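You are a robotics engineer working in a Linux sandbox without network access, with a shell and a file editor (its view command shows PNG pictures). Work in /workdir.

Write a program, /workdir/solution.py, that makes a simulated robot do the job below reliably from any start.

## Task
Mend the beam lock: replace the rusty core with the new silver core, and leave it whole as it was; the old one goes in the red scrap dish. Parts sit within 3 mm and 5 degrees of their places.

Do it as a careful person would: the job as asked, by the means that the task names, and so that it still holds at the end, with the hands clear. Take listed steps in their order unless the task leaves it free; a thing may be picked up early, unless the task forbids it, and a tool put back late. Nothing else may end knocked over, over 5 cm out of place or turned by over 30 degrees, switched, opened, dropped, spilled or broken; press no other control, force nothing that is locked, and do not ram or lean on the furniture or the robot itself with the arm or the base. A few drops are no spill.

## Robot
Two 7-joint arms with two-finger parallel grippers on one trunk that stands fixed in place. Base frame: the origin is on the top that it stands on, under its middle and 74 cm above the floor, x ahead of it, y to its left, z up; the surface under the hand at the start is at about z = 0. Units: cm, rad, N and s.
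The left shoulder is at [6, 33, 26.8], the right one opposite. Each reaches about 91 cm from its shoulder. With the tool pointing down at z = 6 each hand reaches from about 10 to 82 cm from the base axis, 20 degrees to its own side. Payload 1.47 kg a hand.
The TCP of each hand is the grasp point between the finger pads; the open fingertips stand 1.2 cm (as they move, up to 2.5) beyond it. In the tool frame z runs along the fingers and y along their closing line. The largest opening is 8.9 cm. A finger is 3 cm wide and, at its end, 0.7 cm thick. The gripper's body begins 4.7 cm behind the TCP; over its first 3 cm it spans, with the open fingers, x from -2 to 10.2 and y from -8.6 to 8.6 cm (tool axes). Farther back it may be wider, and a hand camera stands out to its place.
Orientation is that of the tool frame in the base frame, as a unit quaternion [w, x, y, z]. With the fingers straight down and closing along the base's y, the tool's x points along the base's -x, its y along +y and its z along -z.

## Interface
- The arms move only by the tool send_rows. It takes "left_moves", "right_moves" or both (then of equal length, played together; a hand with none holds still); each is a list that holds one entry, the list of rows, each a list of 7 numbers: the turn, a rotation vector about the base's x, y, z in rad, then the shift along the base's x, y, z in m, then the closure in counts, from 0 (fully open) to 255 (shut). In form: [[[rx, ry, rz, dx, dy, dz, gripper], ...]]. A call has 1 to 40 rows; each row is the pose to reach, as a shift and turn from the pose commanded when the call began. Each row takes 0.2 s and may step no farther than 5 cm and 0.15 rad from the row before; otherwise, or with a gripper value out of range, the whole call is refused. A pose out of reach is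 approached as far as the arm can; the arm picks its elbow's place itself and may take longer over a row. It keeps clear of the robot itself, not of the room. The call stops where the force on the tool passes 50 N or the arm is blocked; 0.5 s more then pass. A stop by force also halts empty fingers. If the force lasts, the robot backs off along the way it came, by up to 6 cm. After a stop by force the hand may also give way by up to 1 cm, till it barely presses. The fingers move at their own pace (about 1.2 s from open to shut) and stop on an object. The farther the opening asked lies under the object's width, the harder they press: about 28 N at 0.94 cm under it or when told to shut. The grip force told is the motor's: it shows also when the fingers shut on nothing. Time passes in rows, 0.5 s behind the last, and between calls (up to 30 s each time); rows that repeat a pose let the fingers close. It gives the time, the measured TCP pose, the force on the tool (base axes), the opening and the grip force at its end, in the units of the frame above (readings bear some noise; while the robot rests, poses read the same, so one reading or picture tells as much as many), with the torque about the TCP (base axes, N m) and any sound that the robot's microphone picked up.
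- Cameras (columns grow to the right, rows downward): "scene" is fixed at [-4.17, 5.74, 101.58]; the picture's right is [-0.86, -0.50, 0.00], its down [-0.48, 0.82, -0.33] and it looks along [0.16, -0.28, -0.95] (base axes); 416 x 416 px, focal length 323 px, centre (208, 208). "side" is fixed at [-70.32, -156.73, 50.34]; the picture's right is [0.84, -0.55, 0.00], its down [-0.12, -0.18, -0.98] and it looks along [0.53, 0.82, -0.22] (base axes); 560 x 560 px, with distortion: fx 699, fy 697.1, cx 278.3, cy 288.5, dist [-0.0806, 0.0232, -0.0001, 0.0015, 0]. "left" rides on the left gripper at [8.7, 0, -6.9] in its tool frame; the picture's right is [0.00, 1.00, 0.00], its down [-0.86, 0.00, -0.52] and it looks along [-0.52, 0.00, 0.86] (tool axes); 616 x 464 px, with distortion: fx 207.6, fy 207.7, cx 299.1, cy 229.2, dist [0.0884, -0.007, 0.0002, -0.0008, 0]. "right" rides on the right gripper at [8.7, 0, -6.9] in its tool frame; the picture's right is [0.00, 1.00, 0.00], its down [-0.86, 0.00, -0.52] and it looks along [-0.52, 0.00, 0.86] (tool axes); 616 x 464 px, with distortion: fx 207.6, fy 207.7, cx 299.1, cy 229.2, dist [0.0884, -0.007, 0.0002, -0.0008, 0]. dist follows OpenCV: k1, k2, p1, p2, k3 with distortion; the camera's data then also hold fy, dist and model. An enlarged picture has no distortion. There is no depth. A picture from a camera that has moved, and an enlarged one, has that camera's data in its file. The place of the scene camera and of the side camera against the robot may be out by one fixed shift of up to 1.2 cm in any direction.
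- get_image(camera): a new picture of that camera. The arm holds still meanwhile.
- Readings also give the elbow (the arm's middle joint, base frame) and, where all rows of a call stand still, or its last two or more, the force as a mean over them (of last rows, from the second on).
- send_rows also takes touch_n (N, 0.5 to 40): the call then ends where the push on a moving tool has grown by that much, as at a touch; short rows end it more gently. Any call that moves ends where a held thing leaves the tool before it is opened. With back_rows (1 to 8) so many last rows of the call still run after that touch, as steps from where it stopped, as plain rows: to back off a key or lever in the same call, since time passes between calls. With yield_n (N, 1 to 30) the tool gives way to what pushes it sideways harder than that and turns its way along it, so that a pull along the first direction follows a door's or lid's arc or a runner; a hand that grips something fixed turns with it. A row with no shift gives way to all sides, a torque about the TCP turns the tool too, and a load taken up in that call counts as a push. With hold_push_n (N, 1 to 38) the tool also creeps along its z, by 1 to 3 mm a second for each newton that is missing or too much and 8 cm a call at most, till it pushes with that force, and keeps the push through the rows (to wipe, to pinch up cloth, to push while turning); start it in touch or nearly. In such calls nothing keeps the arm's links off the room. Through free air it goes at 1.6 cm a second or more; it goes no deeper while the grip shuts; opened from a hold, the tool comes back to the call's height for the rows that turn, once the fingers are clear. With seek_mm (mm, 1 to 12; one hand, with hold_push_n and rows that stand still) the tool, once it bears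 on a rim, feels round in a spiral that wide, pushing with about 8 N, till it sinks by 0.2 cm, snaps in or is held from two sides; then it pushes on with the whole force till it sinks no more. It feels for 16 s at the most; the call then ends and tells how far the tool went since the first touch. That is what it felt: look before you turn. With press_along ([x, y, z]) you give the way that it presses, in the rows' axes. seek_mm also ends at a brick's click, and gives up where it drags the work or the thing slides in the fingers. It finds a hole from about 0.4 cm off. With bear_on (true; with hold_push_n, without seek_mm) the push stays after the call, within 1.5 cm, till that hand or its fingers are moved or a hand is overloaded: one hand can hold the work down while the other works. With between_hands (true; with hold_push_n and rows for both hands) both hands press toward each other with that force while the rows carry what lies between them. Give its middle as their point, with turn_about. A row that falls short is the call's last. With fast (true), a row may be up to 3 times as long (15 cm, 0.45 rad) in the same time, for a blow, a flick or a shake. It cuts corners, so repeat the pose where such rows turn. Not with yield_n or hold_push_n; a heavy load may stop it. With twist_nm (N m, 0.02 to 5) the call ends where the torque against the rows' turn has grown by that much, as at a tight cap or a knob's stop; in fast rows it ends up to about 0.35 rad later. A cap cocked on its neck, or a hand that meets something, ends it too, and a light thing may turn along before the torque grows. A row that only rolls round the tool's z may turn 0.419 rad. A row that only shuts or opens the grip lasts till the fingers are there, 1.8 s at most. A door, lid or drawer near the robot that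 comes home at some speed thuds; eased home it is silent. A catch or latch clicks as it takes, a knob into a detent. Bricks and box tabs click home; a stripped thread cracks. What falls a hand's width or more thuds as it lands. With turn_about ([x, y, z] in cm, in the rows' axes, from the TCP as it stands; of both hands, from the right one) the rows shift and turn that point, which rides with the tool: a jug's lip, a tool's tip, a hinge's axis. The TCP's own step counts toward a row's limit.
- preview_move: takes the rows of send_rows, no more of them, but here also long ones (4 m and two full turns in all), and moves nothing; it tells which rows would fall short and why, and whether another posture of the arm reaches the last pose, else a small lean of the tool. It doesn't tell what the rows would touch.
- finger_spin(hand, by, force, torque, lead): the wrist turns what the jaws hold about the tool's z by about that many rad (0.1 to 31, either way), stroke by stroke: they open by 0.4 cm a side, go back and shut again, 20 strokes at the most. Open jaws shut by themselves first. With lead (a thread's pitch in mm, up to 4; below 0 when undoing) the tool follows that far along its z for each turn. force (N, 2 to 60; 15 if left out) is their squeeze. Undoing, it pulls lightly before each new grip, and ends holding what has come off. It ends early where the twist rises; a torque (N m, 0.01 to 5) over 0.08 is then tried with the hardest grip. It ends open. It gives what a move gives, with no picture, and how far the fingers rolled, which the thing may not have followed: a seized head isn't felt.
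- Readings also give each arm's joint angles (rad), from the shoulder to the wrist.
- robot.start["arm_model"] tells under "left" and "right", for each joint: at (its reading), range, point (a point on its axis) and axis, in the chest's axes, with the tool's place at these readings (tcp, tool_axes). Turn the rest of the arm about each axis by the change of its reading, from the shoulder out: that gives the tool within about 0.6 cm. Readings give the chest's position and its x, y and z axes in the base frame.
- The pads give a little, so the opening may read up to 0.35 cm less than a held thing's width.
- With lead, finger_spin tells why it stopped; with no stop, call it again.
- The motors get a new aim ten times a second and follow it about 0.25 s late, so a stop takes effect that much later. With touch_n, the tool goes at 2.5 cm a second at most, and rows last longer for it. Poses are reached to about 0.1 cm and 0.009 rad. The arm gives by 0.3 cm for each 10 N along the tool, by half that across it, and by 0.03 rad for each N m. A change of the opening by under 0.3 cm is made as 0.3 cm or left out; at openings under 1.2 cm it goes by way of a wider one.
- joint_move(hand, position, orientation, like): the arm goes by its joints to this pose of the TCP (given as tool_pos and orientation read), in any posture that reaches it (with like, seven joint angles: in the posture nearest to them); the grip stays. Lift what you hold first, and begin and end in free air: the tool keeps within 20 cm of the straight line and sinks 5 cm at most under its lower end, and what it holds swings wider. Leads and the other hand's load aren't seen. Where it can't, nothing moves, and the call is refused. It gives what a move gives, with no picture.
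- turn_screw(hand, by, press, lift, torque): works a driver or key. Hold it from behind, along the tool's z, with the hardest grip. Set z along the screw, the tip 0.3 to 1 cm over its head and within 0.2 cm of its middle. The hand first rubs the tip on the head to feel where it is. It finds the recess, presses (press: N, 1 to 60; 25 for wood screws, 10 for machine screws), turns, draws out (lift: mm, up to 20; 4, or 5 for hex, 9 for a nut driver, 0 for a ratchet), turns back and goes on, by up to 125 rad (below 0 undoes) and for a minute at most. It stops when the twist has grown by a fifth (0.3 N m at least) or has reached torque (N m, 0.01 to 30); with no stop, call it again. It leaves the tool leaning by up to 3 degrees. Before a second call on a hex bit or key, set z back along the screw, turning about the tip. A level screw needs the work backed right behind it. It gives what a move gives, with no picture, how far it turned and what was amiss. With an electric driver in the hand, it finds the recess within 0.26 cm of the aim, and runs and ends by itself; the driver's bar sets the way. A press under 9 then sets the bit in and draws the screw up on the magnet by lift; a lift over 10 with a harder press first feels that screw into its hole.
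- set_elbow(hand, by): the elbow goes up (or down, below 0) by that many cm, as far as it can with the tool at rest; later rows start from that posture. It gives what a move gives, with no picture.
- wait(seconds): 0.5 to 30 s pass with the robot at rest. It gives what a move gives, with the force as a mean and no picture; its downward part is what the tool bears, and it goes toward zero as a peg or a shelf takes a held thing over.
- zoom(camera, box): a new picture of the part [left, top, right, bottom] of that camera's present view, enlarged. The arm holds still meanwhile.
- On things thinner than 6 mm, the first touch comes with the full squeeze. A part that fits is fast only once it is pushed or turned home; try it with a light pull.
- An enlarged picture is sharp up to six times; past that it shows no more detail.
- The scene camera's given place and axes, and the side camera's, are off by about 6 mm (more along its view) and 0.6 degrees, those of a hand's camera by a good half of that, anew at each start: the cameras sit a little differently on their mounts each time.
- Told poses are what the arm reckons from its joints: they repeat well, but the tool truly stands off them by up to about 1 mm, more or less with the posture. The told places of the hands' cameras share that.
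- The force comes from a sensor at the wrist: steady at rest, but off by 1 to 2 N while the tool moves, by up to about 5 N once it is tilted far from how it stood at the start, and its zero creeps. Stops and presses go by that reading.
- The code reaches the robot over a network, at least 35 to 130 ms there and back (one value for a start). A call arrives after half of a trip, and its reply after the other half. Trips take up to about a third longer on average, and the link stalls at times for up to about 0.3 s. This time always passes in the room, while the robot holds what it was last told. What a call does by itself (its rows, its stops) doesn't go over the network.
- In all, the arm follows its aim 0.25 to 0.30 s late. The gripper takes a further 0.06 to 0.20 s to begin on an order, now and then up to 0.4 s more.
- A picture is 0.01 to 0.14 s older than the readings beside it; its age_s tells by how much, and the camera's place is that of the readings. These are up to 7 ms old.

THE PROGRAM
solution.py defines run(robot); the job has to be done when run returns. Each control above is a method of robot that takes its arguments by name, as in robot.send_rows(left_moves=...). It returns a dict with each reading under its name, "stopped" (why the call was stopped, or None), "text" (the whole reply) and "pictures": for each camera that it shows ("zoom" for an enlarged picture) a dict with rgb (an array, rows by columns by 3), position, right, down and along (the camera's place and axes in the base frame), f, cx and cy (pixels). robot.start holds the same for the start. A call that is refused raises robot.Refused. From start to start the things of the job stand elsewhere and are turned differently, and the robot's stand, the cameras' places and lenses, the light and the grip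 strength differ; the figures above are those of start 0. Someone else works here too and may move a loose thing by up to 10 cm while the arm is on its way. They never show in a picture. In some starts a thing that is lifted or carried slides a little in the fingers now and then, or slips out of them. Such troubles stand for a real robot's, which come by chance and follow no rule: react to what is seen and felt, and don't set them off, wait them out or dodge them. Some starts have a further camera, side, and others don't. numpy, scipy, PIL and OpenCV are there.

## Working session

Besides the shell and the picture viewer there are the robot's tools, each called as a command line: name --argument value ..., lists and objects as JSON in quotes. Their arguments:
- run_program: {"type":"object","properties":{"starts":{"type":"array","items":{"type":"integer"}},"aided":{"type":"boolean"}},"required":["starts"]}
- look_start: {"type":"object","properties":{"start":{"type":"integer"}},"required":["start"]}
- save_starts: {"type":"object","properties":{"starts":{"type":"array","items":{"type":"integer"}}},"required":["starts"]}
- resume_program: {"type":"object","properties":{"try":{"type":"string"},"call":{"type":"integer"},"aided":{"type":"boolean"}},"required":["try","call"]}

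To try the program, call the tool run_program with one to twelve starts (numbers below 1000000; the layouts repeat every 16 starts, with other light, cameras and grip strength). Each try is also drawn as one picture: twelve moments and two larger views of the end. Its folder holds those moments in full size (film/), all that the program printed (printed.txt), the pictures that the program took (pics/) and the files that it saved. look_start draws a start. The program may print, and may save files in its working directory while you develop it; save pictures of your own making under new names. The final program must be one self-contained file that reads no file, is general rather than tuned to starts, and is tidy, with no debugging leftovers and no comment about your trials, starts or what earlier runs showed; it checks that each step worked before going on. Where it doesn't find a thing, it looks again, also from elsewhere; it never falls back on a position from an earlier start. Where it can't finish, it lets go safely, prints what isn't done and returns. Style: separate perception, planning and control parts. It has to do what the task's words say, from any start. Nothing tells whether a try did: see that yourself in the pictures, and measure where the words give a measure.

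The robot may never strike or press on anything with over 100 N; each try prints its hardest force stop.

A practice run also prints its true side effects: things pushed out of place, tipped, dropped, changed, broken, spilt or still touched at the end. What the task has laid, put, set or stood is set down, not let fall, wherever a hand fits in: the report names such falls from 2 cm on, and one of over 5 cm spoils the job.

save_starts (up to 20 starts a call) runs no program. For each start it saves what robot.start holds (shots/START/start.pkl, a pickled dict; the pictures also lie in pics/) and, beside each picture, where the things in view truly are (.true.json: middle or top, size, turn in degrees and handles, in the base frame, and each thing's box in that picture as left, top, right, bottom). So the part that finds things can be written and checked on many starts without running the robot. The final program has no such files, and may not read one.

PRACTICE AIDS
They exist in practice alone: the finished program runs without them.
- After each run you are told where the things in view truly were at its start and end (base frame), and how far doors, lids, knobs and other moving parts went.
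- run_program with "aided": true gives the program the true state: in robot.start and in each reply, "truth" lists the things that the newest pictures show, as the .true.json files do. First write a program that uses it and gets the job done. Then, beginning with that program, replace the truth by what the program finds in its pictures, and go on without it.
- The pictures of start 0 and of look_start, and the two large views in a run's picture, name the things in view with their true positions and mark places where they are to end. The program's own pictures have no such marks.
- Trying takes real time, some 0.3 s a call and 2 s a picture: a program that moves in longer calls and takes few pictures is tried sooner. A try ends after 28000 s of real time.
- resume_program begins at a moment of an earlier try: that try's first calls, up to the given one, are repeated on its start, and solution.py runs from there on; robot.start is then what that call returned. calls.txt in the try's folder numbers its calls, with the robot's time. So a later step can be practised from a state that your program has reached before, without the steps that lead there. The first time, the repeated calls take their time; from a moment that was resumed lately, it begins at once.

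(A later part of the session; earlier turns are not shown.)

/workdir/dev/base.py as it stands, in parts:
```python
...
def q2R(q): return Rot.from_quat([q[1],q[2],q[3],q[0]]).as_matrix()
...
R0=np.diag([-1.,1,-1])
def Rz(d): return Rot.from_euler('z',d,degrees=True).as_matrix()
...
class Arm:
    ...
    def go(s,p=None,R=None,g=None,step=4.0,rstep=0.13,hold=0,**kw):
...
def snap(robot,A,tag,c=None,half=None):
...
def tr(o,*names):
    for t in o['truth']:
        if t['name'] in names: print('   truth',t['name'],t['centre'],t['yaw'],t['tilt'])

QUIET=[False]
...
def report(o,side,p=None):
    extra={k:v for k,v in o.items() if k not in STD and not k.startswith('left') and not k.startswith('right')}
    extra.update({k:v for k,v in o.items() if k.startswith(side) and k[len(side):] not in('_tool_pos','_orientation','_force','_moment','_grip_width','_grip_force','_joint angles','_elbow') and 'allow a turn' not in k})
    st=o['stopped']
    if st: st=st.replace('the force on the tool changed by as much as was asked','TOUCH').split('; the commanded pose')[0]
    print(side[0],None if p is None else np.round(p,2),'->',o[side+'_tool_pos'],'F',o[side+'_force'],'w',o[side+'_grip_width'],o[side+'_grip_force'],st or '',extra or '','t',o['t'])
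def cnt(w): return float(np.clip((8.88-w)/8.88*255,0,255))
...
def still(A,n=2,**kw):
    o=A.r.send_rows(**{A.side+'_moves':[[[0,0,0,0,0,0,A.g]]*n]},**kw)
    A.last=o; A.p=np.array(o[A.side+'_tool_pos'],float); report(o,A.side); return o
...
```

run_program --starts '[0]' --aided true

```text
start 0: the program ran to its end; ended at 153 s after 139 calls; force stops 0; side effects: none; picture: runs/008_start0/film.png
truly, at the start (base frame, cm): carrier beam middle [23.3, -23.7, 4.2], turned -94.0 degrees; new silver core middle [19.4, 15.7, 0.9], turned 140.0 degrees; retaining plate middle [23.3, -23.7, 8.1], turned -94.0 degrees; ring pin middle [26.1, -23.9, 8.5], turned -94.0 degrees; blue key middle [23.3, -23.7, 8.8], turned -94.0 degrees; rusty core middle [23.3, -23.7, 6.9], turned -94.0 degrees; scrap dish top [15.0, -55.0, 0.4], turned -97.0 degrees; beam lock leaflet middle [45.4, -29.0, 13.3], turned -102.0 degrees; core stand middle [19.2, 6.6, 1.2], turned -100.0 degrees; red scrap dish middle [15.0, -55.0, 1.5], turned -97.0 degrees
truly, at the end (base frame, cm): carrier beam middle [23.3, -23.7, 4.2], turned -94.0 degrees; new silver core middle [19.4, 15.7, 0.9], turned 140.0 degrees; retaining plate middle [23.3, -23.7, 8.1], turned -94.0 degrees; ring pin middle [26.1, -23.9, 8.5], turned -94.0 degrees; blue key middle [23.3, -23.7, 8.8], turned -93.0 degrees; rusty core middle [23.3, -23.7, 6.9], turned -93.0 degrees; scrap dish top [15.0, -55.0, 0.4], turned -97.0 degrees; beam lock leaflet middle [45.4, -29.0, 13.3], turned -102.0 degrees; green t-shirt middle [31.3, -84.7, 4.1], its own corners (two of the hem, then the upper outer ends) [[44.4, -84.8, 0.3], [29.7, -87.1, 0.2], [40.9, -74.2, 0.1], [39.8, -91.4, 0.1]],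 the middle of its top edge [18.2, -82.1, 0.8], 13% lying open; core stand middle [19.2, 6.6, 1.2], turned -100.0 degrees; red scrap dish middle [15.0, -55.0, 1.5], turned -97.0 degrees
truly, parts that move: brown carton back bottom flap turns from 90 (shut) to 0 (open) degrees: 0 at the start, 0 to 0 on the way, 0 at the end; brown carton right bottom flap turns from 90 (shut) to 0 (open) degrees: -0 at the start, -0 to -0 on the way, -0 at the end
 [ 23.2  -23.74  12.29] -> [23.31, -23.7, 12.44] F [-0.4, 1.0, 2.9] w 0.6 26.8   t 138.5
l [ 23.2  -23.74  12.17] -> [23.31, -23.7, 12.4] F [-0.4, 1.2, 3.7] w 0.6 27.3   t 139.2
l [ 23.2  -23.74  12.05] -> [23.3, -23.7, 12.19] F [-0.2, 1.4, 3.3] w 0.6 27.2   t 140.0
l [ 23.2  -23.74  11.93] -> [23.31, -23.71, 12.04] F [0.0, 0.5, 3.0] w 0.6 27.6   t 140.8
l [ 23.2  -23.74  11.81] -> [23.3, -23.71, 11.96] F [0.0, 0.6, 3.2] w 0.6 27.2   t 141.6
l [ 23.2  -23.74  11.69] -> [23.32, -23.71, 11.84] F [-0.3, 0.7, 3.4] w 0.6 26.8   t 142.3
l [ 23.2  -23.74  11.57] -> [23.31, -23.68, 11.71] F [0.1, 0.1, 3.8] w 0.6 27.0  {'heard': 'snap'} t 143.1
l [ 23.2  -23.74  11.45] -> [23.31, -23.68, 11.71] F [-0.2, 1.1, 5.2] w 0.6 27.4   t 143.9
l [ 23.2  -23.74  11.33] -> [23.31, -23.68, 11.71] F [-0.6, 2.9, 8.4] w 0.6 27.7   t 144.6
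l [ 23.2  -23.74  11.21] -> [23.31, -23.69, 11.71] F [-0.9, 4.1, 10.2] w 0.6 27.1   t 145.4
l [ 23.2  -23.74  11.09] -> [23.31, -23.69, 11.71] F [-1.2, 5.2, 12.0] w 0.6 27.0   t 146.2
l [ 23.2  -23.74  10.97] -> [23.31, -23.7, 11.7] F [-1.4, 6.1, 13.6] w 0.6 27.2   t 146.9
l [ 23.2  -23.74  10.85] -> [23.31, -23.69, 11.71] F [-0.7, 4.5, 14.4] w 0.6 27.1   t 147.7
l [ 23.2  -23.74  10.73] -> [23.31, -23.7, 11.7] F [-1.4, 7.2, 18.0] w 0.6 27.2   t 148.5
l [ 23.2  -23.74  10.61] -> [23.31, -23.7, 11.7] F [-1.4, 7.5, 19.3] w 0.6 27.2   t 149.2
t: 149.2
left_tool_pos: [23.31, -23.7, 11.7]
left_orientation: [0.001, -0.687, 0.727, 0.001]
left_force: [-1.4, 7.5, 19.3]
left_moment: [0.34, 0.11, 0.0]
left_grip_width: 0.6
left_grip_force: 27.2
left_joint angles: [0.901, 0.571, 0.459, 1.648, -0.29, 0.993, -0.169]
left_elbow: [16.53, 16.11, 48.89]
right_tool_pos: [24.96, -69.96, 36.01]
right_orientation: [0.0, 0.0, 1.0, 0.0]
right_force: [-0.1, -0.1, 0.0]
right_moment: [0.02, -0.02, 0.0]
right_grip_width: 8.88
right_grip_force: 0.1
right_joint angles: [-1.312, -0.213, 0.19, 1.883, 0.04, 1.466, 2.009]
right_elbow: [6.7, -31.59, 56.51]
left joints allow a turn about the tool's z of: [3.142, -3.491]
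chest position: [0.01, 0.01, 26.8]
chest axes: [[1.0, 0.0, 0.0001], [0.0, 1.0, -0.0002], [-0.0001, 0.0002, 1.0]]
   truth blue key [23.3, -23.7, 8.8] -93.0 0
l [ 23.3  -23.64  11.72] -> [23.31, -23.63, 11.71] F [0.5, -2.5, 1.0] w 0.6 27.3   t 150.2
l [ 23.3  -23.64  11.72] -> [23.4, -23.55, 11.72] F [0.1, -0.1, 0.0] w 1.99 0.1  {'left_mean force': [0.12, -0.35, 0.23]} t 151.9
l [ 23.3  -23.69  20.  ] -> [23.33, -23.61, 19.98] F [0.0, -0.1, -0.2] w 1.99 0.2   t 153.1
```

```bash
cd /workdir; head -85 runs/008_start0/printed.txt | cut -c1-200 | grep -v '^right\|^left\|^chest'
```

```text
r [ 25. -70.  36.] -> [24.95, -70.09, 36.05] F [0.2, -0.3, 0.1] w 8.88 0.0   t 2.0
l [25. -5. 25.] -> [24.98, -4.98, 24.99] F [0.1, 0.2, 0.0] w 1.99 0.1   t 5.0
l [ 23.3  -23.69  17.  ] -> [23.32, -23.65, 17.1] F [0.4, 0.6, 0.0] w 1.99 0.0   t 7.5
  ilc [[0.05, 0.05, 0.02], [-0.01, -0.04, 0.0], [0.01, -0.05, -0.02]]
l [ 23.34 -23.68  11.72] -> [23.3, -23.64, 11.72] F [0.8, 0.0, 0.0] w 0.6 26.8  {'left_mean force': [0.72, 0.17, -0.05]} t 21.8
grasp [ 23.3  -23.64  11.72] [ 23.34 -23.68  11.72]
l [ 23.34 -23.68  14.72] -> [23.32, -23.68, 14.75] F [0.1, 0.1, 0.0] w 0.6 26.8  {'heard': 'pop'} t 24.4
t: 24.4
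heard: pop
--- key [0, 0] 0
  ilc [[-0.03, -0.01, 0.06], [0.08, -0.02, -0.01], [-0.03, 0.0, -0.04]]
l [ 23.35 -23.67  12.57] -> [23.31, -23.69, 12.62] F [-0.5, 0.1, 0.8] w 0.6 26.9   t 34.0
   rel [0.05 0.01 0.9 ]
   truth blue key [23.3, -23.7, 9.7] -93.0 0
l [ 23.35 -23.67  14.72] -> [23.34, -23.68, 14.81] F [0.2, -0.2, -0.2] w 0.6 26.7   t 35.8
--- key [0, 0.08] 0
  ilc [[0.02, -0.02, 0.01], [-0.03, -0.02, -0.02], [-0.0, -0.0, 0.05]]
l [ 23.37 -23.69  12.51] -> [23.3, -23.67, 12.55] F [-0.8, 0.1, 1.4] w 0.6 27.5   t 45.4
   rel [0.03 0.   0.83]
   truth blue key [23.3, -23.7, 9.6] -93.0 0
l [ 23.37 -23.69  14.72] -> [23.37, -23.68, 14.78] F [0.1, 0.2, -0.3] w 0.6 27.1   t 47.1
--- key [0, 0.15] 0
  ilc [[0.03, -0.04, -0.01], [-0.03, -0.01, 0.03], [-0.01, 0.05, 0.05]]
l [ 23.45 -23.7   12.54] -> [23.4, -23.71, 13.97] F [-0.6, 0.2, -0.3] w 0.6 26.7 stopped in row 7 (left hand): TOUCH {'stopped in row 7 (left hand)': "the force on the tool changed by as much as was a
   rel [0.06 0.1  2.25]
   truth blue key [23.4, -23.7, 11.0] -93.0 0
l [ 23.4  -23.71  14.72] -> [23.48, -23.73, 14.8] F [0.2, 0.2, 0.0] w 0.6 27.1   t 56.5
--- key [0, -0.15] 0
  ilc [[-0.05, -0.06, -0.01], [0.02, 0.01, 0.02], [-0.01, 0.02, 0.03]]
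l [ 23.12 -23.68  12.53] -> [23.27, -23.63, 12.64] F [2.8, -0.2, 1.3] w 0.6 27.0   t 66.0
   rel [-0.01 -0.03  0.92]
   truth blue key [23.3, -23.7, 9.7] -93.0 1
l [ 23.12 -23.68  14.72] -> [23.12, -23.62, 14.74] F [0.4, 0.0, -0.4] w 0.6 26.5   t 67.7
--- key [0, 0.25] 0
  ilc [[-0.09, -0.07, 0.04], [0.02, -0.01, -0.03], [0.03, 0.04, -0.03]]
l [ 23.48 -23.73  12.53] -> [23.5, -23.69, 14.06] F [0.1, 0.4, 0.8] w 0.6 26.9 stopped in row 6 (left hand): TOUCH {'stopped in row 6 (left hand)': "the force on the tool changed by as much as was ask
   rel [0.04 0.2  2.34]
   truth blue key [23.5, -23.7, 11.1] -93.0 0
l [ 23.5  -23.69  14.72] -> [23.48, -23.69, 14.75] F [0.0, 0.1, -0.3] w 0.6 27.0   t 77.2
--- key [0.12, 0] 0
  ilc [[0.02, -0.03, 0.07], [-0.05, 0.06, -0.01], [-0.01, -0.06, -0.01]]
l [ 23.27 -23.73  12.58] -> [23.3, -23.7, 13.74] F [-0.1, 0.3, 0.4] w 0.6 27.0 stopped in row 8 (left hand): TOUCH {'stopped in row 8 (left hand)': "the force on the tool changed by as much as was ask
   rel [0.06 0.   2.02]
   truth blue key [23.3, -23.7, 10.8] -94.0 0
l [ 23.3  -23.7   14.72] -> [23.29, -23.7, 14.77] F [-0.2, 0.1, 0.1] w 0.6 27.6   t 86.9
--- key [-0.25, 0] 0
  ilc [[0.07, 0.06, 0.04], [-0.08, -0.05, -0.05], [0.01, 0.03, 0.05]]
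l [ 23.3  -23.38  12.51] -> [23.25, -23.53, 13.69] F [0.0, -1.2, -0.7] w 0.6 27.2 stopped in row 8 (left hand): TOUCH {'stopped in row 8 (left hand)': "the force on the tool changed by as much as was 
   rel [-0.11 -0.06  1.97]
   truth blue key [23.2, -23.6, 10.8] -94.0 1
l [ 23.25 -23.53  14.72] -> [23.3, -23.39, 14.79] F [0.1, 0.0, -0.2] w 0.6 26.8   t 96.8
--- key [0.4, 0] 0
  ilc [[-0.07, -0.13, -0.05], [0.03, -0.01, 0.02], [-0.0, 0.01, -0.02]]
l [ 23.23 -24.18  12.49] -> [23.29, -24.08, 14.06] F [-0.2, 0.3, 0.6] w 0.6 27.6 stopped in row 6 (left hand): TOUCH {'stopped in row 6 (left hand)': "the force on the tool changed by as much as was a
   rel [0.44 0.02 2.34]
   truth blue key [23.2, -24.1, 11.1] -93.0 0
l [ 23.29 -24.08  14.72] -> [23.27, -24.03, 14.68] F [-0.1, 0.0, 0.0] w 0.6 26.8   t 106.1
--- key [0, 0] 5
  ilc [[0.02, -0.02, 0.05], [0.0, 0.03, -0.02], [0.02, 0.0, 0.01]]
l [ 23.32 -23.63  12.55] -> [23.27, -23.64, 12.61] F [-0.4, -0.1, 0.9] w 0.6 27.6   t 115.8
   rel [ 0.   -0.03  0.89]
   truth blue key [23.3, -23.7, 9.7] -88.0 0
l [ 23.32 -23.63  14.72] -> [23.36, -23.65, 14.74] F [0.0, -0.1, -0.2] w 0.6 27.7   t 117.5
--- key [0, 0] 10
  ilc [[-0.04, -0.05, 0.04], [0.1, 0.0, -0.03], [-0.05, 0.04, 0.02]]
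l [ 23.36 -23.69  12.53] -> [23.27, -23.75, 13.76] F [-0.3, -0.3, 0.2] w 0.6 27.2 stopped in row 8 (left hand): TOUCH {'stopped in row 8 (left hand)': "the force on the tool changed by as much as was 
```

```bash
cd /workdir; cat >> dev/base.py <<'E'
def sync(A,n=1):
    A.p=np.array(A.last[A.side+'_tool_pos'],float); A.R=q2R(A.last[A.side+'_orientation'])
def goto(A,p,R):
    q=QUIET[0]; QUIET[0]=True
    for i in range(3):
        A.go(p,R,hold=1)
        if np.linalg.norm(A.last[A.side+'_tool_pos']-np.array(p))<0.2 and np.linalg.norm(q2R(A.last[A.side+'_orientation'])-R)<0.015: break
        print('   resync',np.round(A.last[A.side+'_tool_pos']-np.array(p),2), np.round(Rot.from_matrix(q2R(A.last[A.side+'_orientation'])@R.T).as_rotvec(degrees=True),1)); sync(A)
    QUIET[0]=q
E
cat > dev/e8.py <<'E'
def run(robot):
    L=Arm(robot,'left'); Rr=Arm(robot,'right')
    Rr.go([25,-70,36])
    lock=np.array([23.3,-23.69,0]); Rl=Rz(-93.5); st=np.array([19.17,6.63,0]); Rs=Rz(-100.1)
    RK=Rz(180)@Rl@R0; RS=Rz(180)@Rs@R0
    L.go([25,-5,25],RK,g=cnt(2.0))
    for name,a,b,zg in(('blue key',lock,st+Rs@[3.4,-2,0],11.7),('ring pin',lock+Rl@[0,2.8,0],st+Rs@[3.4,3,0],11.4)):
        L.go(a+Z*17,RK,g=cnt(2.0)); L.go(a+Z*zg,RK,hold=1)
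        L.go(g=255,hold=3); p0=np.array(L.last['left_tool_pos']); print('grasp',p0,L.p)
        o=L.go(L.p+Z*3,step=0.3)
        if name=='ring pin':
          for off in([0,0],[0,0.08],[0,0.15],[0,-0.15],[0.12,0],[-0.12,0],[0.25,0]):
            print('--- plain',name,off)
            goto(L,p0+Rl@[off[0],off[1],0]+Z*2.7,RK);print('   rel',np.round(Rl.T@(L.last['left_tool_pos']-p0),2))
            o=L.go(L.p-Z*1.9,step=0.15,touch_n=6)
            print('   rel',np.round(Rl.T@(o['left_tool_pos']-p0),2))
            o=snap(robot,L,'in',a+Z*8.5,50); tr(o,name)
            L.go([*L.p[:2],p0[2]+3],step=0.5)
        for off in([0,0.25],[0.3,-0.2],[0,0]):
            print('--- seek',name,off)
            goto(L,p0+Rl@[off[0],off[1],0]+Z*2.7,RK)
            o=L.go(L.p-Z*0.6,step=0.15,touch_n=4)
            o=L.r.send_rows(left_moves=[[[0,0,0,0,0,0,255]]*3],hold_push_n=12,seek_mm=4); L.last=o; report(o,'left')
            print('   rel',np.round(Rl.T@(o['left_tool_pos']-p0),2))
            o=snap(robot,L,'in',a+Z*8.5,50); tr(o,name)
            o=still(L,3)
            sync(L); L.go(L.p+Z*3,step=0.3); sync(L)
        L.go(a+Z*20); L.go(b+Z*20,RS); goto(L,b+Z*(zg-6.15+2.3+0.8),RS)
        L.go(L.p-Z*3,step=0.2,touch_n=4)
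        L.go(g=cnt(2.0),hold=3); L.go(b+Z*20)
E
cat dev/base.py dev/e8.py > solution.py
```

```text
(no output)
```

run_program --starts '[0]' --aided true

```text
start 0: the program ran to its end; ended at 157 s after 99 calls; force stops 0; side effects: none; picture: runs/009_start0/film.png
truly, at the start (base frame, cm): carrier beam middle [23.3, -23.7, 4.2], turned -94.0 degrees; new silver core middle [19.4, 15.7, 0.9], turned 140.0 degrees; retaining plate middle [23.3, -23.7, 8.1], turned -94.0 degrees; ring pin middle [26.1, -23.9, 8.5], turned -94.0 degrees; blue key middle [23.3, -23.7, 8.8], turned -94.0 degrees; rusty core middle [23.3, -23.7, 6.9], turned -94.0 degrees; scrap dish top [15.0, -55.0, 0.4], turned -97.0 degrees; beam lock leaflet middle [45.4, -29.0, 13.3], turned -102.0 degrees; core stand middle [19.2, 6.6, 1.2], turned -100.0 degrees; red scrap dish middle [15.0, -55.0, 1.5], turned -97.0 degrees
truly, at the end (base frame, cm): carrier beam middle [23.3, -23.7, 4.2], turned -94.0 degrees; new silver core middle [19.4, 15.7, 0.9], turned 140.0 degrees; retaining plate middle [23.3, -23.7, 8.1], turned -94.0 degrees; ring pin middle [21.5, 2.6, 3.2], turned -100.0 degrees; blue key middle [16.7, 3.5, 3.5], turned -100.0 degrees; rusty core middle [23.3, -23.7, 6.9], turned -94.0 degrees; scrap dish top [15.0, -55.0, 0.4], turned -97.0 degrees; core stand middle [19.2, 6.6, 1.2], turned -100.0 degrees; green t-shirt middle [31.3, -84.7, 4.1], its own corners (two of the hem, then the upper outer ends) [[44.4, -84.8, 0.3], [29.7, -87.1, 0.2], [40.9, -74.2, 0.1], [39.8, -91.4, 0.1]], the middle of its top edge [18.2, -82.1, 0.8], 13% lying open; red scrap dish middle [15.0, -55.0, 1.5], turned -97.0 degrees; beam lock leaflet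 middle [45.4, -29.0, 13.3], turned -102.0 degrees
truly, parts that move: brown carton back bottom flap turns from 90 (shut) to 0 (open) degrees: 0 at the start, 0 to 0 on the way, 0 at the end; brown carton right bottom flap turns from 90 (shut) to 0 (open) degrees: -0 at the start, -0 to -0 on the way, -0 at the end; brown carton left bottom flap turns from 90 (shut) to 0 (open) degrees: 0 at the start, 0 to 0 on the way, 0 at the end; brown carton front bottom flap turns from 90 (shut) to 0 (open) degrees: 0 at the start, 0 to 0 on the way, 0 at the end
3, -0.2]
l [ 25.89 -24.09  13.48] -> [25.97, -24.04, 13.66] F [0.1, -0.1, 0.8] w 0.24 24.8 stopped in row 4 (left hand): TOUCH {'stopped in row 4 (left hand)': "the force on the tool changed by as much as was asked; the commanded pose now lies on the row's line, as far along as the tool got"} t 123.5
l None -> [26.19, -23.73, 11.39] F [-0.4, -0.9, 1.3] w 0.24 25.1 stopped in row 3 (left hand): it sank and bears again, or is held from two sides {'the left tool went since the first touch': [0.22, 0.33, -2.3], 'heard': 'snap', 'stopped in row 3 (left hand)': 'it sank and bears again, or is held from two sides; the commanded pose is now the measured one', 'left_mean force': [-0.73, 0.5, 7.07]} t 133.8
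   rel [-0.07  0.08  0.01]
   truth ring pin [26.1, -23.8, 8.5] -93.0 2
l None -> [26.19, -23.73, 11.39] F [-0.2, -0.6, 0.3] w 0.24 24.7  {'left_mean force': [-0.25, -0.79, 0.61]} t 135.1
l [ 26.19 -23.73  14.39] -> [26.18, -23.75, 14.39] F [0.2, 0.0, -0.3] w 0.24 25.0  {'heard': 'pop'} t 137.6
--- seek ring pin [0, 0]
l [ 26.11 -23.8   13.48] -> [26.12, -23.77, 13.47] F [0.2, 0.3, -0.1] w 0.24 24.4   t 139.9
l None -> [26.13, -23.78, 11.36] F [0.0, -0.5, 1.1] w 0.24 25.2 stopped in row 3 (left hand): it sank and bears again, or is held from two sides {'the left tool went since the first touch': [0.02, -0.03, -0.73], 'heard': 'snap', 'stopped in row 3 (left hand)': 'it sank and bears again, or is held from two sides; the commanded pose is now the measured one', 'left_mean force': [-0.35, 1.21, 4.51]} t 144.0
   rel [-0.02  0.02 -0.02]
   truth ring pin [26.1, -23.8, 8.5] -94.0 1
l None -> [26.13, -23.78, 11.36] F [-0.1, -0.5, 0.4] w 0.24 24.9  {'left_mean force': [-0.01, -0.56, 0.57]} t 145.3
l [ 26.13 -23.78  14.36] -> [26.12, -23.76, 14.34] F [-0.2, -0.1, 0.0] w 0.24 25.2  {'heard': 'pop'} t 147.8
l [ 26.09 -23.86  20.  ] -> [26.09, -23.81, 20.08] F [0.0, 0.0, -0.2] w 0.24 25.1   t 148.8
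l [21.53  2.76 20.  ] -> [21.45, 2.83, 20.08] F [-0.3, -0.1, 0.0] w 0.24 25.5   t 150.8
l [21.53  2.76  5.35] -> [21.5, 2.71, 7.42] F [-0.2, 0.1, 0.1] w 0.24 24.8 stopped in row 7 (left hand): TOUCH {'stopped in row 7 (left hand)': "the force on the tool changed by as much as was asked; the commanded pose now lies on the row's line, as far along as the tool got"} t 154.2
l [21.5   2.71  7.42] -> [21.5, 2.71, 7.42] F [-0.1, -0.1, 0.1] w 1.99 0.1  {'left_mean force': [-0.05, -0.03, 0.05]} t 155.9
l [21.53  2.76 20.  ] -> [21.51, 2.83, 20.1] F [0.0, 0.4, 0.3] w 1.99 0.0   t 157.3
```

```bash
cd /workdir; cat runs/009_start0/printed.txt | sed 's/the force on the tool changed by as much.*"//' | cut -c1-420
```

```text
r [ 25. -70.  36.] -> [24.95, -70.09, 36.05] F [0.2, -0.3, 0.1] w 8.88 0.0   t 2.0
l [25. -5. 25.] -> [24.98, -4.98, 24.99] F [0.1, 0.2, 0.0] w 1.99 0.1   t 5.0
l [ 23.3  -23.69  17.  ] -> [23.32, -23.65, 17.1] F [0.4, 0.6, 0.0] w 1.99 0.0   t 7.5
l [ 23.3  -23.69  11.7 ] -> [23.28, -23.67, 11.76] F [0.1, 0.5, 0.1] w 1.99 0.1   t 8.7
l [ 23.3  -23.69  11.7 ] -> [23.29, -23.66, 11.76] F [0.3, 1.4, 2.0] w 0.6 27.2  {'left_mean force': [0.3, 0.54, 0.2]} t 11.2
grasp [ 23.29 -23.66  11.76] [ 23.3  -23.69  11.7 ]
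l [ 23.3  -23.69  14.7 ] -> [23.29, -23.71, 14.78] F [0.0, 0.3, -0.3] w 0.6 27.6  {'heard': 'pop'} t 13.8
--- seek blue key [0, 0.25]
l [ 23.54 -23.68  13.86] -> [23.54, -23.7, 14.12] F [-0.1, 1.4, 3.4] w 0.6 26.9   t 16.1
l None -> [23.31, -23.6, 11.8] F [-0.1, -0.3, 0.4] w 0.6 27.3 stopped in row 3 (left hand): it sank and bears again, or is held from two sides {'the left tool went since the first touch': [-0.24, 0.13, -2.34], 'heard': 'snap', 'stopped in row 3 (left hand)': 'it sank and bears again, or is held from two sides; the commanded pose is now the measured one', 'left_mean force': [-0.1, 1.53, 6.03]} t 21.9
   rel [-0.06  0.02  0.04]
   truth blue key [23.3, -23.7, 8.8] -93.0 1
l None -> [23.31, -23.6, 11.8] F [-0.1, 0.1, 0.2] w 0.6 27.0  {'left_mean force': [0.03, -0.12, 0.28]} t 23.3
l [ 23.31 -23.6   14.8 ] -> [23.3, -23.61, 14.82] F [0.4, 0.3, -0.4] w 0.6 27.1  {'heard': 'pop'} t 25.9
--- seek blue key [0.3, -0.2]
l [ 23.07 -23.95  13.86] -> [23.07, -23.99, 14.12] F [-0.1, 0.5, 0.3] w 0.6 27.2 stopped in row 4 (left hand): TOUCH {'stopped in row 4 (left hand)': "} t 28.6
l None -> [23.19, -23.69, 11.76] F [1.4, -0.1, 0.5] w 0.6 27.0 stopped in row 3 (left hand): it sank and bears again, or is held from two sides {'the left tool went since the first touch': [0.12, 0.35, -2.35], 'heard': 'snap', 'stopped in row 3 (left hand)': 'it sank and bears again, or is held from two sides; the commanded pose is now the measured one', 'left_mean force': [0.95, 0.68, 6.46]} t 36.0
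   rel [ 0.04 -0.1   0.  ]
   truth blue key [23.2, -23.7, 8.8] -94.0 2
l None -> [23.19, -23.69, 11.76] F [0.8, 0.1, 0.3] w 0.6 27.6  {'left_mean force': [1.05, 0.13, 0.36]} t 37.3
l [ 23.19 -23.69  14.76] -> [23.22, -23.68, 14.73] F [0.0, 0.3, -0.3] w 0.6 26.7  {'heard': 'pop'} t 39.9
--- seek blue key [0, 0]
l [ 23.29 -23.66  13.86] -> [23.25, -23.68, 13.9] F [0.0, 0.2, 0.2] w 0.6 27.1   t 42.2
l None -> [23.31, -23.63, 11.77] F [0.8, -0.3, 1.0] w 0.6 26.7 stopped in row 3 (left hand): it sank and bears again, or is held from two sides {'the left tool went since the first touch': [0.02, 0.08, -2.02], 'heard': 'snap', 'stopped in row 3 (left hand)': 'it sank and bears again, or is held from two sides; the commanded pose is now the measured one', 'left_mean force': [0.2, 1.3, 5.03]} t 45.8
   rel [-0.03  0.02  0.01]
   truth blue key [23.3, -23.7, 8.8] -93.0 1
l None -> [23.31, -23.63, 11.77] F [0.3, 0.5, 0.5] w 0.6 27.5  {'left_mean force': [0.54, 0.26, 0.66]} t 47.1
l [ 23.31 -23.63  14.77] -> [23.27, -23.63, 14.8] F [-0.1, -0.1, -0.1] w 0.6 26.8  {'heard': 'pop'} t 49.7
l [ 23.3  -23.69  20.  ] -> [23.3, -23.7, 19.98] F [0.2, 0.2, -0.5] w 0.6 26.9   t 50.7
l [16.6   3.63 20.  ] -> [16.62, 3.65, 19.91] F [-0.1, 0.2, -0.1] w 0.6 27.4   t 53.0
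l [16.6   3.63  5.65] -> [16.58, 3.6, 6.52] F [0.1, 0.1, 0.7] w 0.6 26.9 stopped in row 13 (left hand): TOUCH {'stopped in row 13 (left hand)': "} t 57.5
l [16.58  3.6   6.52] -> [16.58, 3.6, 6.51] F [0.1, 0.0, 0.1] w 1.99 0.0  {'left_mean force': [0.06, 0.04, 0.25]} t 59.3
l [16.6   3.63 20.  ] -> [16.61, 3.66, 19.96] F [-0.2, 0.2, 0.0] w 1.99 0.1   t 60.6
l [ 26.09 -23.86  17.  ] -> [26.13, -23.92, 17.03] F [-0.1, -0.4, 0.2] w 1.99 0.0   t 62.8
l [ 26.09 -23.86  11.4 ] -> [26.09, -23.8, 11.38] F [0.2, 0.3, 0.1] w 1.99 0.0   t 64.0
l [ 26.09 -23.86  11.4 ] -> [26.11, -23.8, 11.38] F [0.5, 0.0, -0.1] w 0.24 24.3  {'left_mean force': [0.26, 0.08, 0.05]} t 65.7
grasp [ 26.11 -23.8   11.38] [ 26.09477744 -23.86093591  11.4       ]
l [ 26.09 -23.86  14.4 ] -> [26.15, -23.77, 14.37] F [0.1, 0.1, 0.3] w 0.24 24.9  {'heard': 'pop'} t 68.3
--- plain ring pin [0, 0]
   rel [0.02 0.04 2.67]
l [ 26.11 -23.8   12.18] -> [26.12, -23.81, 12.22] F [0.0, 0.1, 2.0] w 0.24 24.8   t 72.5
   rel [0.01 0.01 0.84]
   truth ring pin [26.1, -23.9, 9.4] -93.0 0
l [ 26.11 -23.8   14.38] -> [26.18, -23.74, 14.4] F [0.1, -0.2, -0.1] w 0.24 24.2   t 74.1
--- plain ring pin [0, 0.08]
   rel [-0.04  0.05  2.72]
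l [ 26.19 -23.8   12.18] -> [26.14, -23.8, 12.25] F [-2.0, -1.9, 2.4] w 0.24 25.0   t 78.3
   rel [-0.    0.03  0.87]
   truth ring pin [26.1, -23.9, 9.4] -93.0 0
l [ 26.19 -23.8   14.38] -> [26.31, -23.76, 14.36] F [0.2, 0.1, 0.0] w 0.24 24.8   t 80.1
--- plain ring pin [0, 0.15]
   rel [0.01 0.14 2.69]
l [ 26.26 -23.81  12.18] -> [26.14, -23.8, 12.25] F [-2.4, -0.6, 2.5] w 0.24 25.2   t 84.2
   rel [-0.    0.03  0.87]
   truth ring pin [26.1, -23.8, 9.4] -94.0 1
l [ 26.26 -23.81  14.38] -> [26.31, -23.73, 14.42] F [-0.1, 0.2, 0.2] w 0.24 24.4   t 86.0
--- plain ring pin [0, -0.15]
   rel [ 0.01 -0.14  2.75]
l [ 25.96 -23.79  12.18] -> [26.05, -23.78, 12.32] F [2.5, -1.2, 2.4] w 0.24 24.7   t 90.2
   rel [-0.02 -0.06  0.94]
   truth ring pin [26.1, -23.8, 9.5] -93.0 1
l [ 25.96 -23.79  14.38] -> [25.94, -23.77, 14.38] F [0.1, 0.1, -0.3] w 0.24 24.9   t 91.8
--- plain ring pin [0.12, 0]
   rel [0.13 0.06 2.68]
l [ 26.1  -23.92  12.18] -> [26.11, -23.84, 12.24] F [-1.3, 2.7, 2.2] w 0.24 24.6   t 96.0
   rel [0.04 0.   0.86]
   truth ring pin [26.1, -23.9, 9.4] -93.0 0
l [ 26.1  -23.92  14.38] -> [26.16, -23.89, 14.41] F [-0.2, 0.1, 0.2] w 0.24 24.6   t 97.8
--- plain ring pin [-0.12, 0]
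   rel [-0.15  0.02  2.7 ]
l [ 26.12 -23.68  12.18] -> [26.11, -23.75, 12.39] F [-0.4, -3.2, 1.9] w 0.24 25.2   t 101.9
   rel [-0.05 -0.    1.01]
   truth ring pin [26.1, -23.8, 9.5] -93.0 1
l [ 26.12 -23.68  14.38] -> [26.12, -23.62, 14.38] F [0.2, -0.2, 0.0] w 0.24 24.8   t 103.6
--- plain ring pin [0.25, 0]
   rel [0.18 0.06 2.69]
l [ 26.09 -24.05  12.18] -> [26.13, -24.0, 13.66] F [0.4, 0.2, 1.0] w 0.24 24.9 stopped in row 6 (left hand): TOUCH {'stopped in row 6 (left hand)': "} t 106.4
   rel [0.2  0.03 2.28]
   truth ring pin [26.1, -24.1, 10.8] -93.0 0
l [ 26.13 -24.    14.38] -> [26.14, -24.02, 14.35] F [-0.2, -0.2, 0.1] w 0.24 24.5   t 107.5
--- seek ring pin [0, 0.25]
l [ 26.36 -23.82  13.48] -> [26.34, -23.83, 13.7] F [0.1, 0.1, 0.2] w 0.24 25.0 stopped in row 4 (left hand): TOUCH {'stopped in row 4 (left hand)': "} t 110.1
l None -> [26.1, -23.78, 11.35] F [0.5, -0.5, 1.4] w 0.24 24.4 stopped in row 3 (left hand): it sank and bears again, or is held from two sides {'the left tool went since the first touch': [-0.25, 0.07, -2.3], 'heard': 'snap', 'stopped in row 3 (left hand)': 'it sank and bears again, or is held from two sides; the commanded pose is now the measured one', 'left_mean force': [-0.09, 1.45, 6.31]} t 116.9
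   rel [-0.02 -0.01 -0.03]
   truth ring pin [26.1, -23.8, 8.5] -94.0 1
l None -> [26.1, -23.78, 11.35] F [0.4, -0.5, 0.5] w 0.24 24.8  {'left_mean force': [0.37, -0.47, 0.67]} t 118.2
l [ 26.1  -23.78  14.35] -> [26.03, -23.8, 14.37] F [-0.1, 0.3, 0.0] w 0.24 24.8  {'heard': 'pop'} t 120.8
--- seek ring pin [0.3, -0.2]
l [ 25.89 -24.09  13.48] -> [25.97, -24.04, 13.66] F [0.1, -0.1, 0.8] w 0.24 24.8 stopped in row 4 (left hand): TOUCH {'stopped in row 4 (left hand)': "} t 123.5
l None -> [26.19, -23.73, 11.39] F [-0.4, -0.9, 1.3] w 0.24 25.1 stopped in row 3 (left hand): it sank and bears again, or is held from two sides {'the left tool went since the first touch': [0.22, 0.33, -2.3], 'heard': 'snap', 'stopped in row 3 (left hand)': 'it sank and bears again, or is held from two sides; the commanded pose is now the measured one', 'left_mean force': [-0.73, 0.5, 7.07]} t 133.8
   rel [-0.07  0.08  0.01]
   truth ring pin [26.1, -23.8, 8.5] -93.0 2
l None -> [26.19, -23.73, 11.39] F [-0.2, -0.6, 0.3] w 0.24 24.7  {'left_mean force': [-0.25, -0.79, 0.61]} t 135.1
l [ 26.19 -23.73  14.39] -> [26.18, -23.75, 14.39] F [0.2, 0.0, -0.3] w 0.24 25.0  {'heard': 'pop'} t 137.6
--- seek ring pin [0, 0]
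l [ 26.11 -23.8   13.48] -> [26.12, -23.77, 13.47] F [0.2, 0.3, -0.1] w 0.24 24.4   t 139.9
l None -> [26.13, -23.78, 11.36] F [0.0, -0.5, 1.1] w 0.24 25.2 stopped in row 3 (left hand): it sank and bears again, or is held from two sides {'the left tool went since the first touch': [0.02, -0.03, -0.73], 'heard': 'snap', 'stopped in row 3 (left hand)': 'it sank and bears again, or is held from two sides; the commanded pose is now the measured one', 'left_mean force': [-0.35, 1.21, 4.51]} t 144.0
   rel [-0.02  0.02 -0.02]
   truth ring pin [26.1, -23.8, 8.5] -94.0 1
l None -> [26.13, -23.78, 11.36] F [-0.1, -0.5, 0.4] w 0.24 24.9  {'left_mean force': [-0.01, -0.56, 0.57]} t 145.3
l [ 26.13 -23.78  14.36] -> [26.12, -23.76, 14.34] F [-0.2, -0.1, 0.0] w 0.24 25.2  {'heard': 'pop'} t 147.8
l [ 26.09 -23.86  20.  ] -> [26.09, -23.81, 20.08] F [0.0, 0.0, -0.2] w 0.24 25.1   t 148.8
l [21.53  2.76 20.  ] -> [21.45, 2.83, 20.08] F [-0.3, -0.1, 0.0] w 0.24 25.5   t 150.8
l [21.53  2.76  5.35] -> [21.5, 2.71, 7.42] F [-0.2, 0.1, 0.1] w 0.24 24.8 stopped in row 7 (left hand): TOUCH {'stopped in row 7 (left hand)': "} t 154.2
l [21.5   2.71  7.42] -> [21.5, 2.71, 7.42] F [-0.1, -0.1, 0.1] w 1.99 0.1  {'left_mean force': [-0.05, -0.03, 0.05]} t 155.9
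l [21.53  2.76 20.  ] -> [21.51, 2.83, 20.1] F [0.0, 0.4, 0.3] w 1.99 0.0   t 157.3
```

```bash
cd /workdir; tail -3 runs/009_start0/calls.txt | cut -c1-200; sed -i "s/extra={k:v for k,v in o.items() if k not in STD and not k.startswith('left')/extra={k:v for k,v in o.items() if k not in STD and not k.startswith('stopped') and not k.startswith('left')/" dev/base.py
cat >> dev/base.py <<'E'
def seek(A,push=12,mm=4,**kw):
    o=A.r.send_rows(**{A.side+'_moves':[[[0,0,0,0,0,0,A.g]]*3]},hold_push_n=push,seek_mm=mm,**kw); A.last=o; report(o,A.side); sync(A); return o
E
cat > dev/e9.py <<'E'
def run(robot):
    L=Arm(robot,'left'); L.last=robot.wait(seconds=0.5); sync(L)
    lock=np.array([23.3,-23.69,0]); Rl=Rz(-93.5)
    RK=Rz(180)@Rl@R0; RP=Rz(90)@RK
    L.go(lock+Z*20,RP,g=cnt(5)); goto(L,lock+Z*10.27,RP)
    L.go(g=255,hold=3); p0=np.array(L.last['left_tool_pos']); L.go(L.p+Z*2,step=0.3)
    for off,yaw in(([0,0],0),([0.25,0],0),([0,0.3],0),([0,0],1.5),([0,0],3),([0,0],0)):
        print('--- plate',off,yaw)
        goto(L,p0+Rl@[off[0],off[1],0]+Z*1.5,Rz(yaw)@RP)
        o=L.go(L.p-Z*1.2,step=0.15,touch_n=4)
        o=seek(L,20,4)
        print('   rel',np.round(Rl.T@(o['left_tool_pos']-p0),2))
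        o=snap(robot,L,'in',lock+Z*8.5,100); tr(o,'retaining plate')
        L.go(L.p+Z*2,step=0.3); sync(L)
    b=np.array([31,8,0])
    L.go(lock+Z*20); goto(L,b+Z*20,RP); L.go(b+Z*3.5); L.go(L.p-Z*3,step=0.2,touch_n=4)
    L.go(g=cnt(5),hold=3); L.go(b+Z*20); L.go(lock+Z*20,RK,g=cnt(2.8)); goto(L,lock+Z*10.34,RK)
    L.go(g=255,hold=3); p0=np.array(L.last['left_tool_pos']); L.go(L.p+Z*3,step=0.3)
    for off,yaw in(([0,0],0),([0,0.2],0),([0.25,0],0),([-0.3,0.2],0),([0,0],3),([0,0],-6),([0,0],12),([0,0],0)):
        print('--- core',off,yaw)
        goto(L,p0+Rl@[off[0],off[1],0]+Z*2.7,Rz(yaw)@RK)
        o=L.go(L.p-Z*1.2,step=0.15,touch_n=3)
        o=snap(robot,L,'touch',lock+Z*8.5,50); tr(o,'rusty core')
        o=seek(L,20,4)
        print('   rel',np.round(Rl.T@(o['left_tool_pos']-p0),2))
        o=snap(robot,L,'in',lock+Z*8.5,50); tr(o,'rusty core')
        L.go(L.p+Z*3,step=0.3); sync(L)
E
cat dev/base.py dev/e9.py > solution.py
```

```text
97 154.2 s send_rows
98 155.9 s send_rows
99 157.3 s send_rows
```

resume_program --try "009_start0" --call 99 --aided true

```text
start 0: the program ran to its end; ended at 395 s after 115 calls; force stops 0; side effects: old core is still touched; picture: runs/010_start0/film.png
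truly, at the start (base frame, cm): carrier beam middle [23.3, -23.7, 4.2], turned -94.0 degrees; new silver core middle [19.4, 15.7, 0.9], turned 140.0 degrees; retaining plate middle [23.3, -23.7, 8.1], turned -94.0 degrees; ring pin middle [26.1, -23.9, 8.5], turned -94.0 degrees; blue key middle [23.3, -23.7, 8.8], turned -94.0 degrees; rusty core middle [23.3, -23.7, 6.9], turned -94.0 degrees; scrap dish top [15.0, -55.0, 0.4], turned -97.0 degrees; beam lock leaflet middle [45.4, -29.0, 13.3], turned -102.0 degrees; core stand middle [19.2, 6.6, 1.2], turned -100.0 degrees; red scrap dish middle [15.0, -55.0, 1.5], turned -97.0 degrees
truly, at the end (base frame, cm): carrier beam middle [23.1, -23.2, 4.2], turned -94.0 degrees; new silver core middle [19.4, 15.7, 0.9], turned 140.0 degrees; retaining plate middle [31.1, 7.9, 0.4], turned -94.0 degrees; ring pin middle [21.5, 2.6, 3.2], turned -100.0 degrees; blue key middle [16.7, 3.5, 3.5], turned -100.0 degrees; rusty core middle [23.1, -23.2, 10.3], turned -84.0 degrees; scrap dish top [15.0, -55.0, 0.4], turned -97.0 degrees; beam lock leaflet middle [45.4, -29.0, 13.3], turned -102.0 degrees; core stand middle [19.2, 6.6, 1.2], turned -100.0 degrees; red scrap dish middle [15.0, -55.0, 1.5], turned -97.0 degrees; green t-shirt middle [31.3, -84.7, 4.1], its own corners (two of the hem, then the upper outer ends) [[44.4, -84.8, 0.3], [29.7, -87.1, 0.2], [40.9, -74.2, 0.1], [39.8, -91.4, 0.1]], the middle of its top edge [18.2, -82.1, 0.8], 13% lying open
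truly, parts that move: brown carton back bottom flap turns from 90 (shut) to 0 (open) degrees: 0 at the start, 0 to 0 on the way, 0 at the end; brown carton right bottom flap turns from 90 (shut) to 0 (open) degrees: -0 at the start, -0 to -0 on the way, -0 at the end; brown carton left bottom flap turns from 90 (shut) to 0 (open) degrees: 0 at the start, 0 to 0 on the way, 0 at the end; brown carton front bottom flap turns from 90 (shut) to 0 (open) degrees: 0 at the start, 0 to 0 on the way, 0 at the end
ap', 'left_mean force': [0.3, 1.25, 7.44]} t 326.8
   rel [ 0.03 -0.02 -0.09]
   truth rusty core [23.2, -23.4, 6.9] -91.0 0
l [ 23.17 -23.65  13.21] -> [23.22, -23.68, 13.2] F [0.3, 0.8, 0.0] w 1.48 28.0  {'heard': 'pop'} t 329.6
--- core [0, 0] 3
l [ 23.19 -23.62  11.8 ] -> [23.19, -23.64, 11.75] F [0.4, 0.1, -0.4] w 1.48 27.4   t 332.7
   truth rusty core [23.2, -23.4, 8.4] -87.0 1
l None -> [23.19, -23.69, 10.4] F [0.0, 1.3, 0.8] w 1.48 27.9 stopped in row 3 (left hand): it sank and bears again, or is held from two sides {'the left tool went since the first touch': [-0.02, 0.0, -0.09], 'left_mean force': [0.49, 1.47, 7.38]} t 341.5
   rel [0.07 0.   0.1 ]
   truth rusty core [23.2, -23.5, 7.1] -91.0 0
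l [ 23.19 -23.69  13.4 ] -> [23.19, -23.66, 13.21] F [0.5, 0.6, -0.6] w 1.48 27.8   t 344.2
--- core [0, 0] -6
l [ 23.19 -23.62  11.8 ] -> [23.18, -23.66, 11.81] F [0.3, 0.6, 0.0] w 1.48 28.2   t 347.3
   truth rusty core [23.2, -23.4, 8.5] -98.0 0
l None -> [23.18, -23.71, 10.3] F [0.1, 3.0, 6.3] w 1.48 27.9 stopped in row 3 (left hand): it sank and bears again, or is held from two sides {'the left tool went since the first touch': [0.01, 0.01, -0.12], 'left_mean force': [-0.58, 2.67, 6.87]} t 352.2
   rel [ 0.09 -0.    0.  ]
   truth rusty core [23.2, -23.4, 7.0] -97.0 0
l [ 23.18 -23.71  13.3 ] -> [23.2, -23.73, 13.23] F [0.5, 0.9, -0.5] w 1.48 28.0   t 355.0
--- core [0, 0] 12
l [ 23.19 -23.62  11.8 ] -> [23.2, -23.59, 11.85] F [1.8, -1.0, 0.5] w 1.48 28.2   t 358.5
   truth rusty core [23.2, -23.3, 8.5] -79.0 2
l None -> [22.86, -23.4, 10.6] F [12.8, -1.1, 7.1] w 1.48 28.1  {'the left tool went since the first touch': [-0.37, 0.25, 0.07], 'left_mean force': [1.09, 0.91, 7.32]} t 376.6
   rel [-0.2  -0.34  0.3 ]
   truth rusty core [22.9, -23.1, 7.3] -75.0 2
l [ 22.86 -23.4   13.6 ] -> [21.78, -23.31, 12.78] F [0.3, 1.0, 2.0] w 1.56 27.6   t 379.3
--- core [0, 0] 0
l [ 23.19 -23.62  11.8 ] -> [23.15, -23.59, 12.76] F [0.2, 1.0, 0.3] w 1.56 27.4 stopped in row 4 (left hand): TOUCH  t 381.8
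   truth rusty core [23.5, -23.7, 9.2] -85.0 18
l None -> [23.14, -23.34, 10.51] F [0.5, 1.4, 0.8] w 1.48 27.5 stopped in row 3 (left hand): it sank and bears again, or is held from two sides {'the left tool went since the first touch': [-0.06, 0.34, -2.26], 'left_mean force': [0.0, 1.67, 7.29]} t 392.3
   rel [-0.28 -0.07  0.21]
   truth rusty core [23.1, -23.2, 7.2] -84.0 0
l [ 23.14 -23.34  13.51] -> [23.14, -23.34, 13.58] F [0.4, 1.1, -0.3] w 1.48 28.0   t 395.0
```

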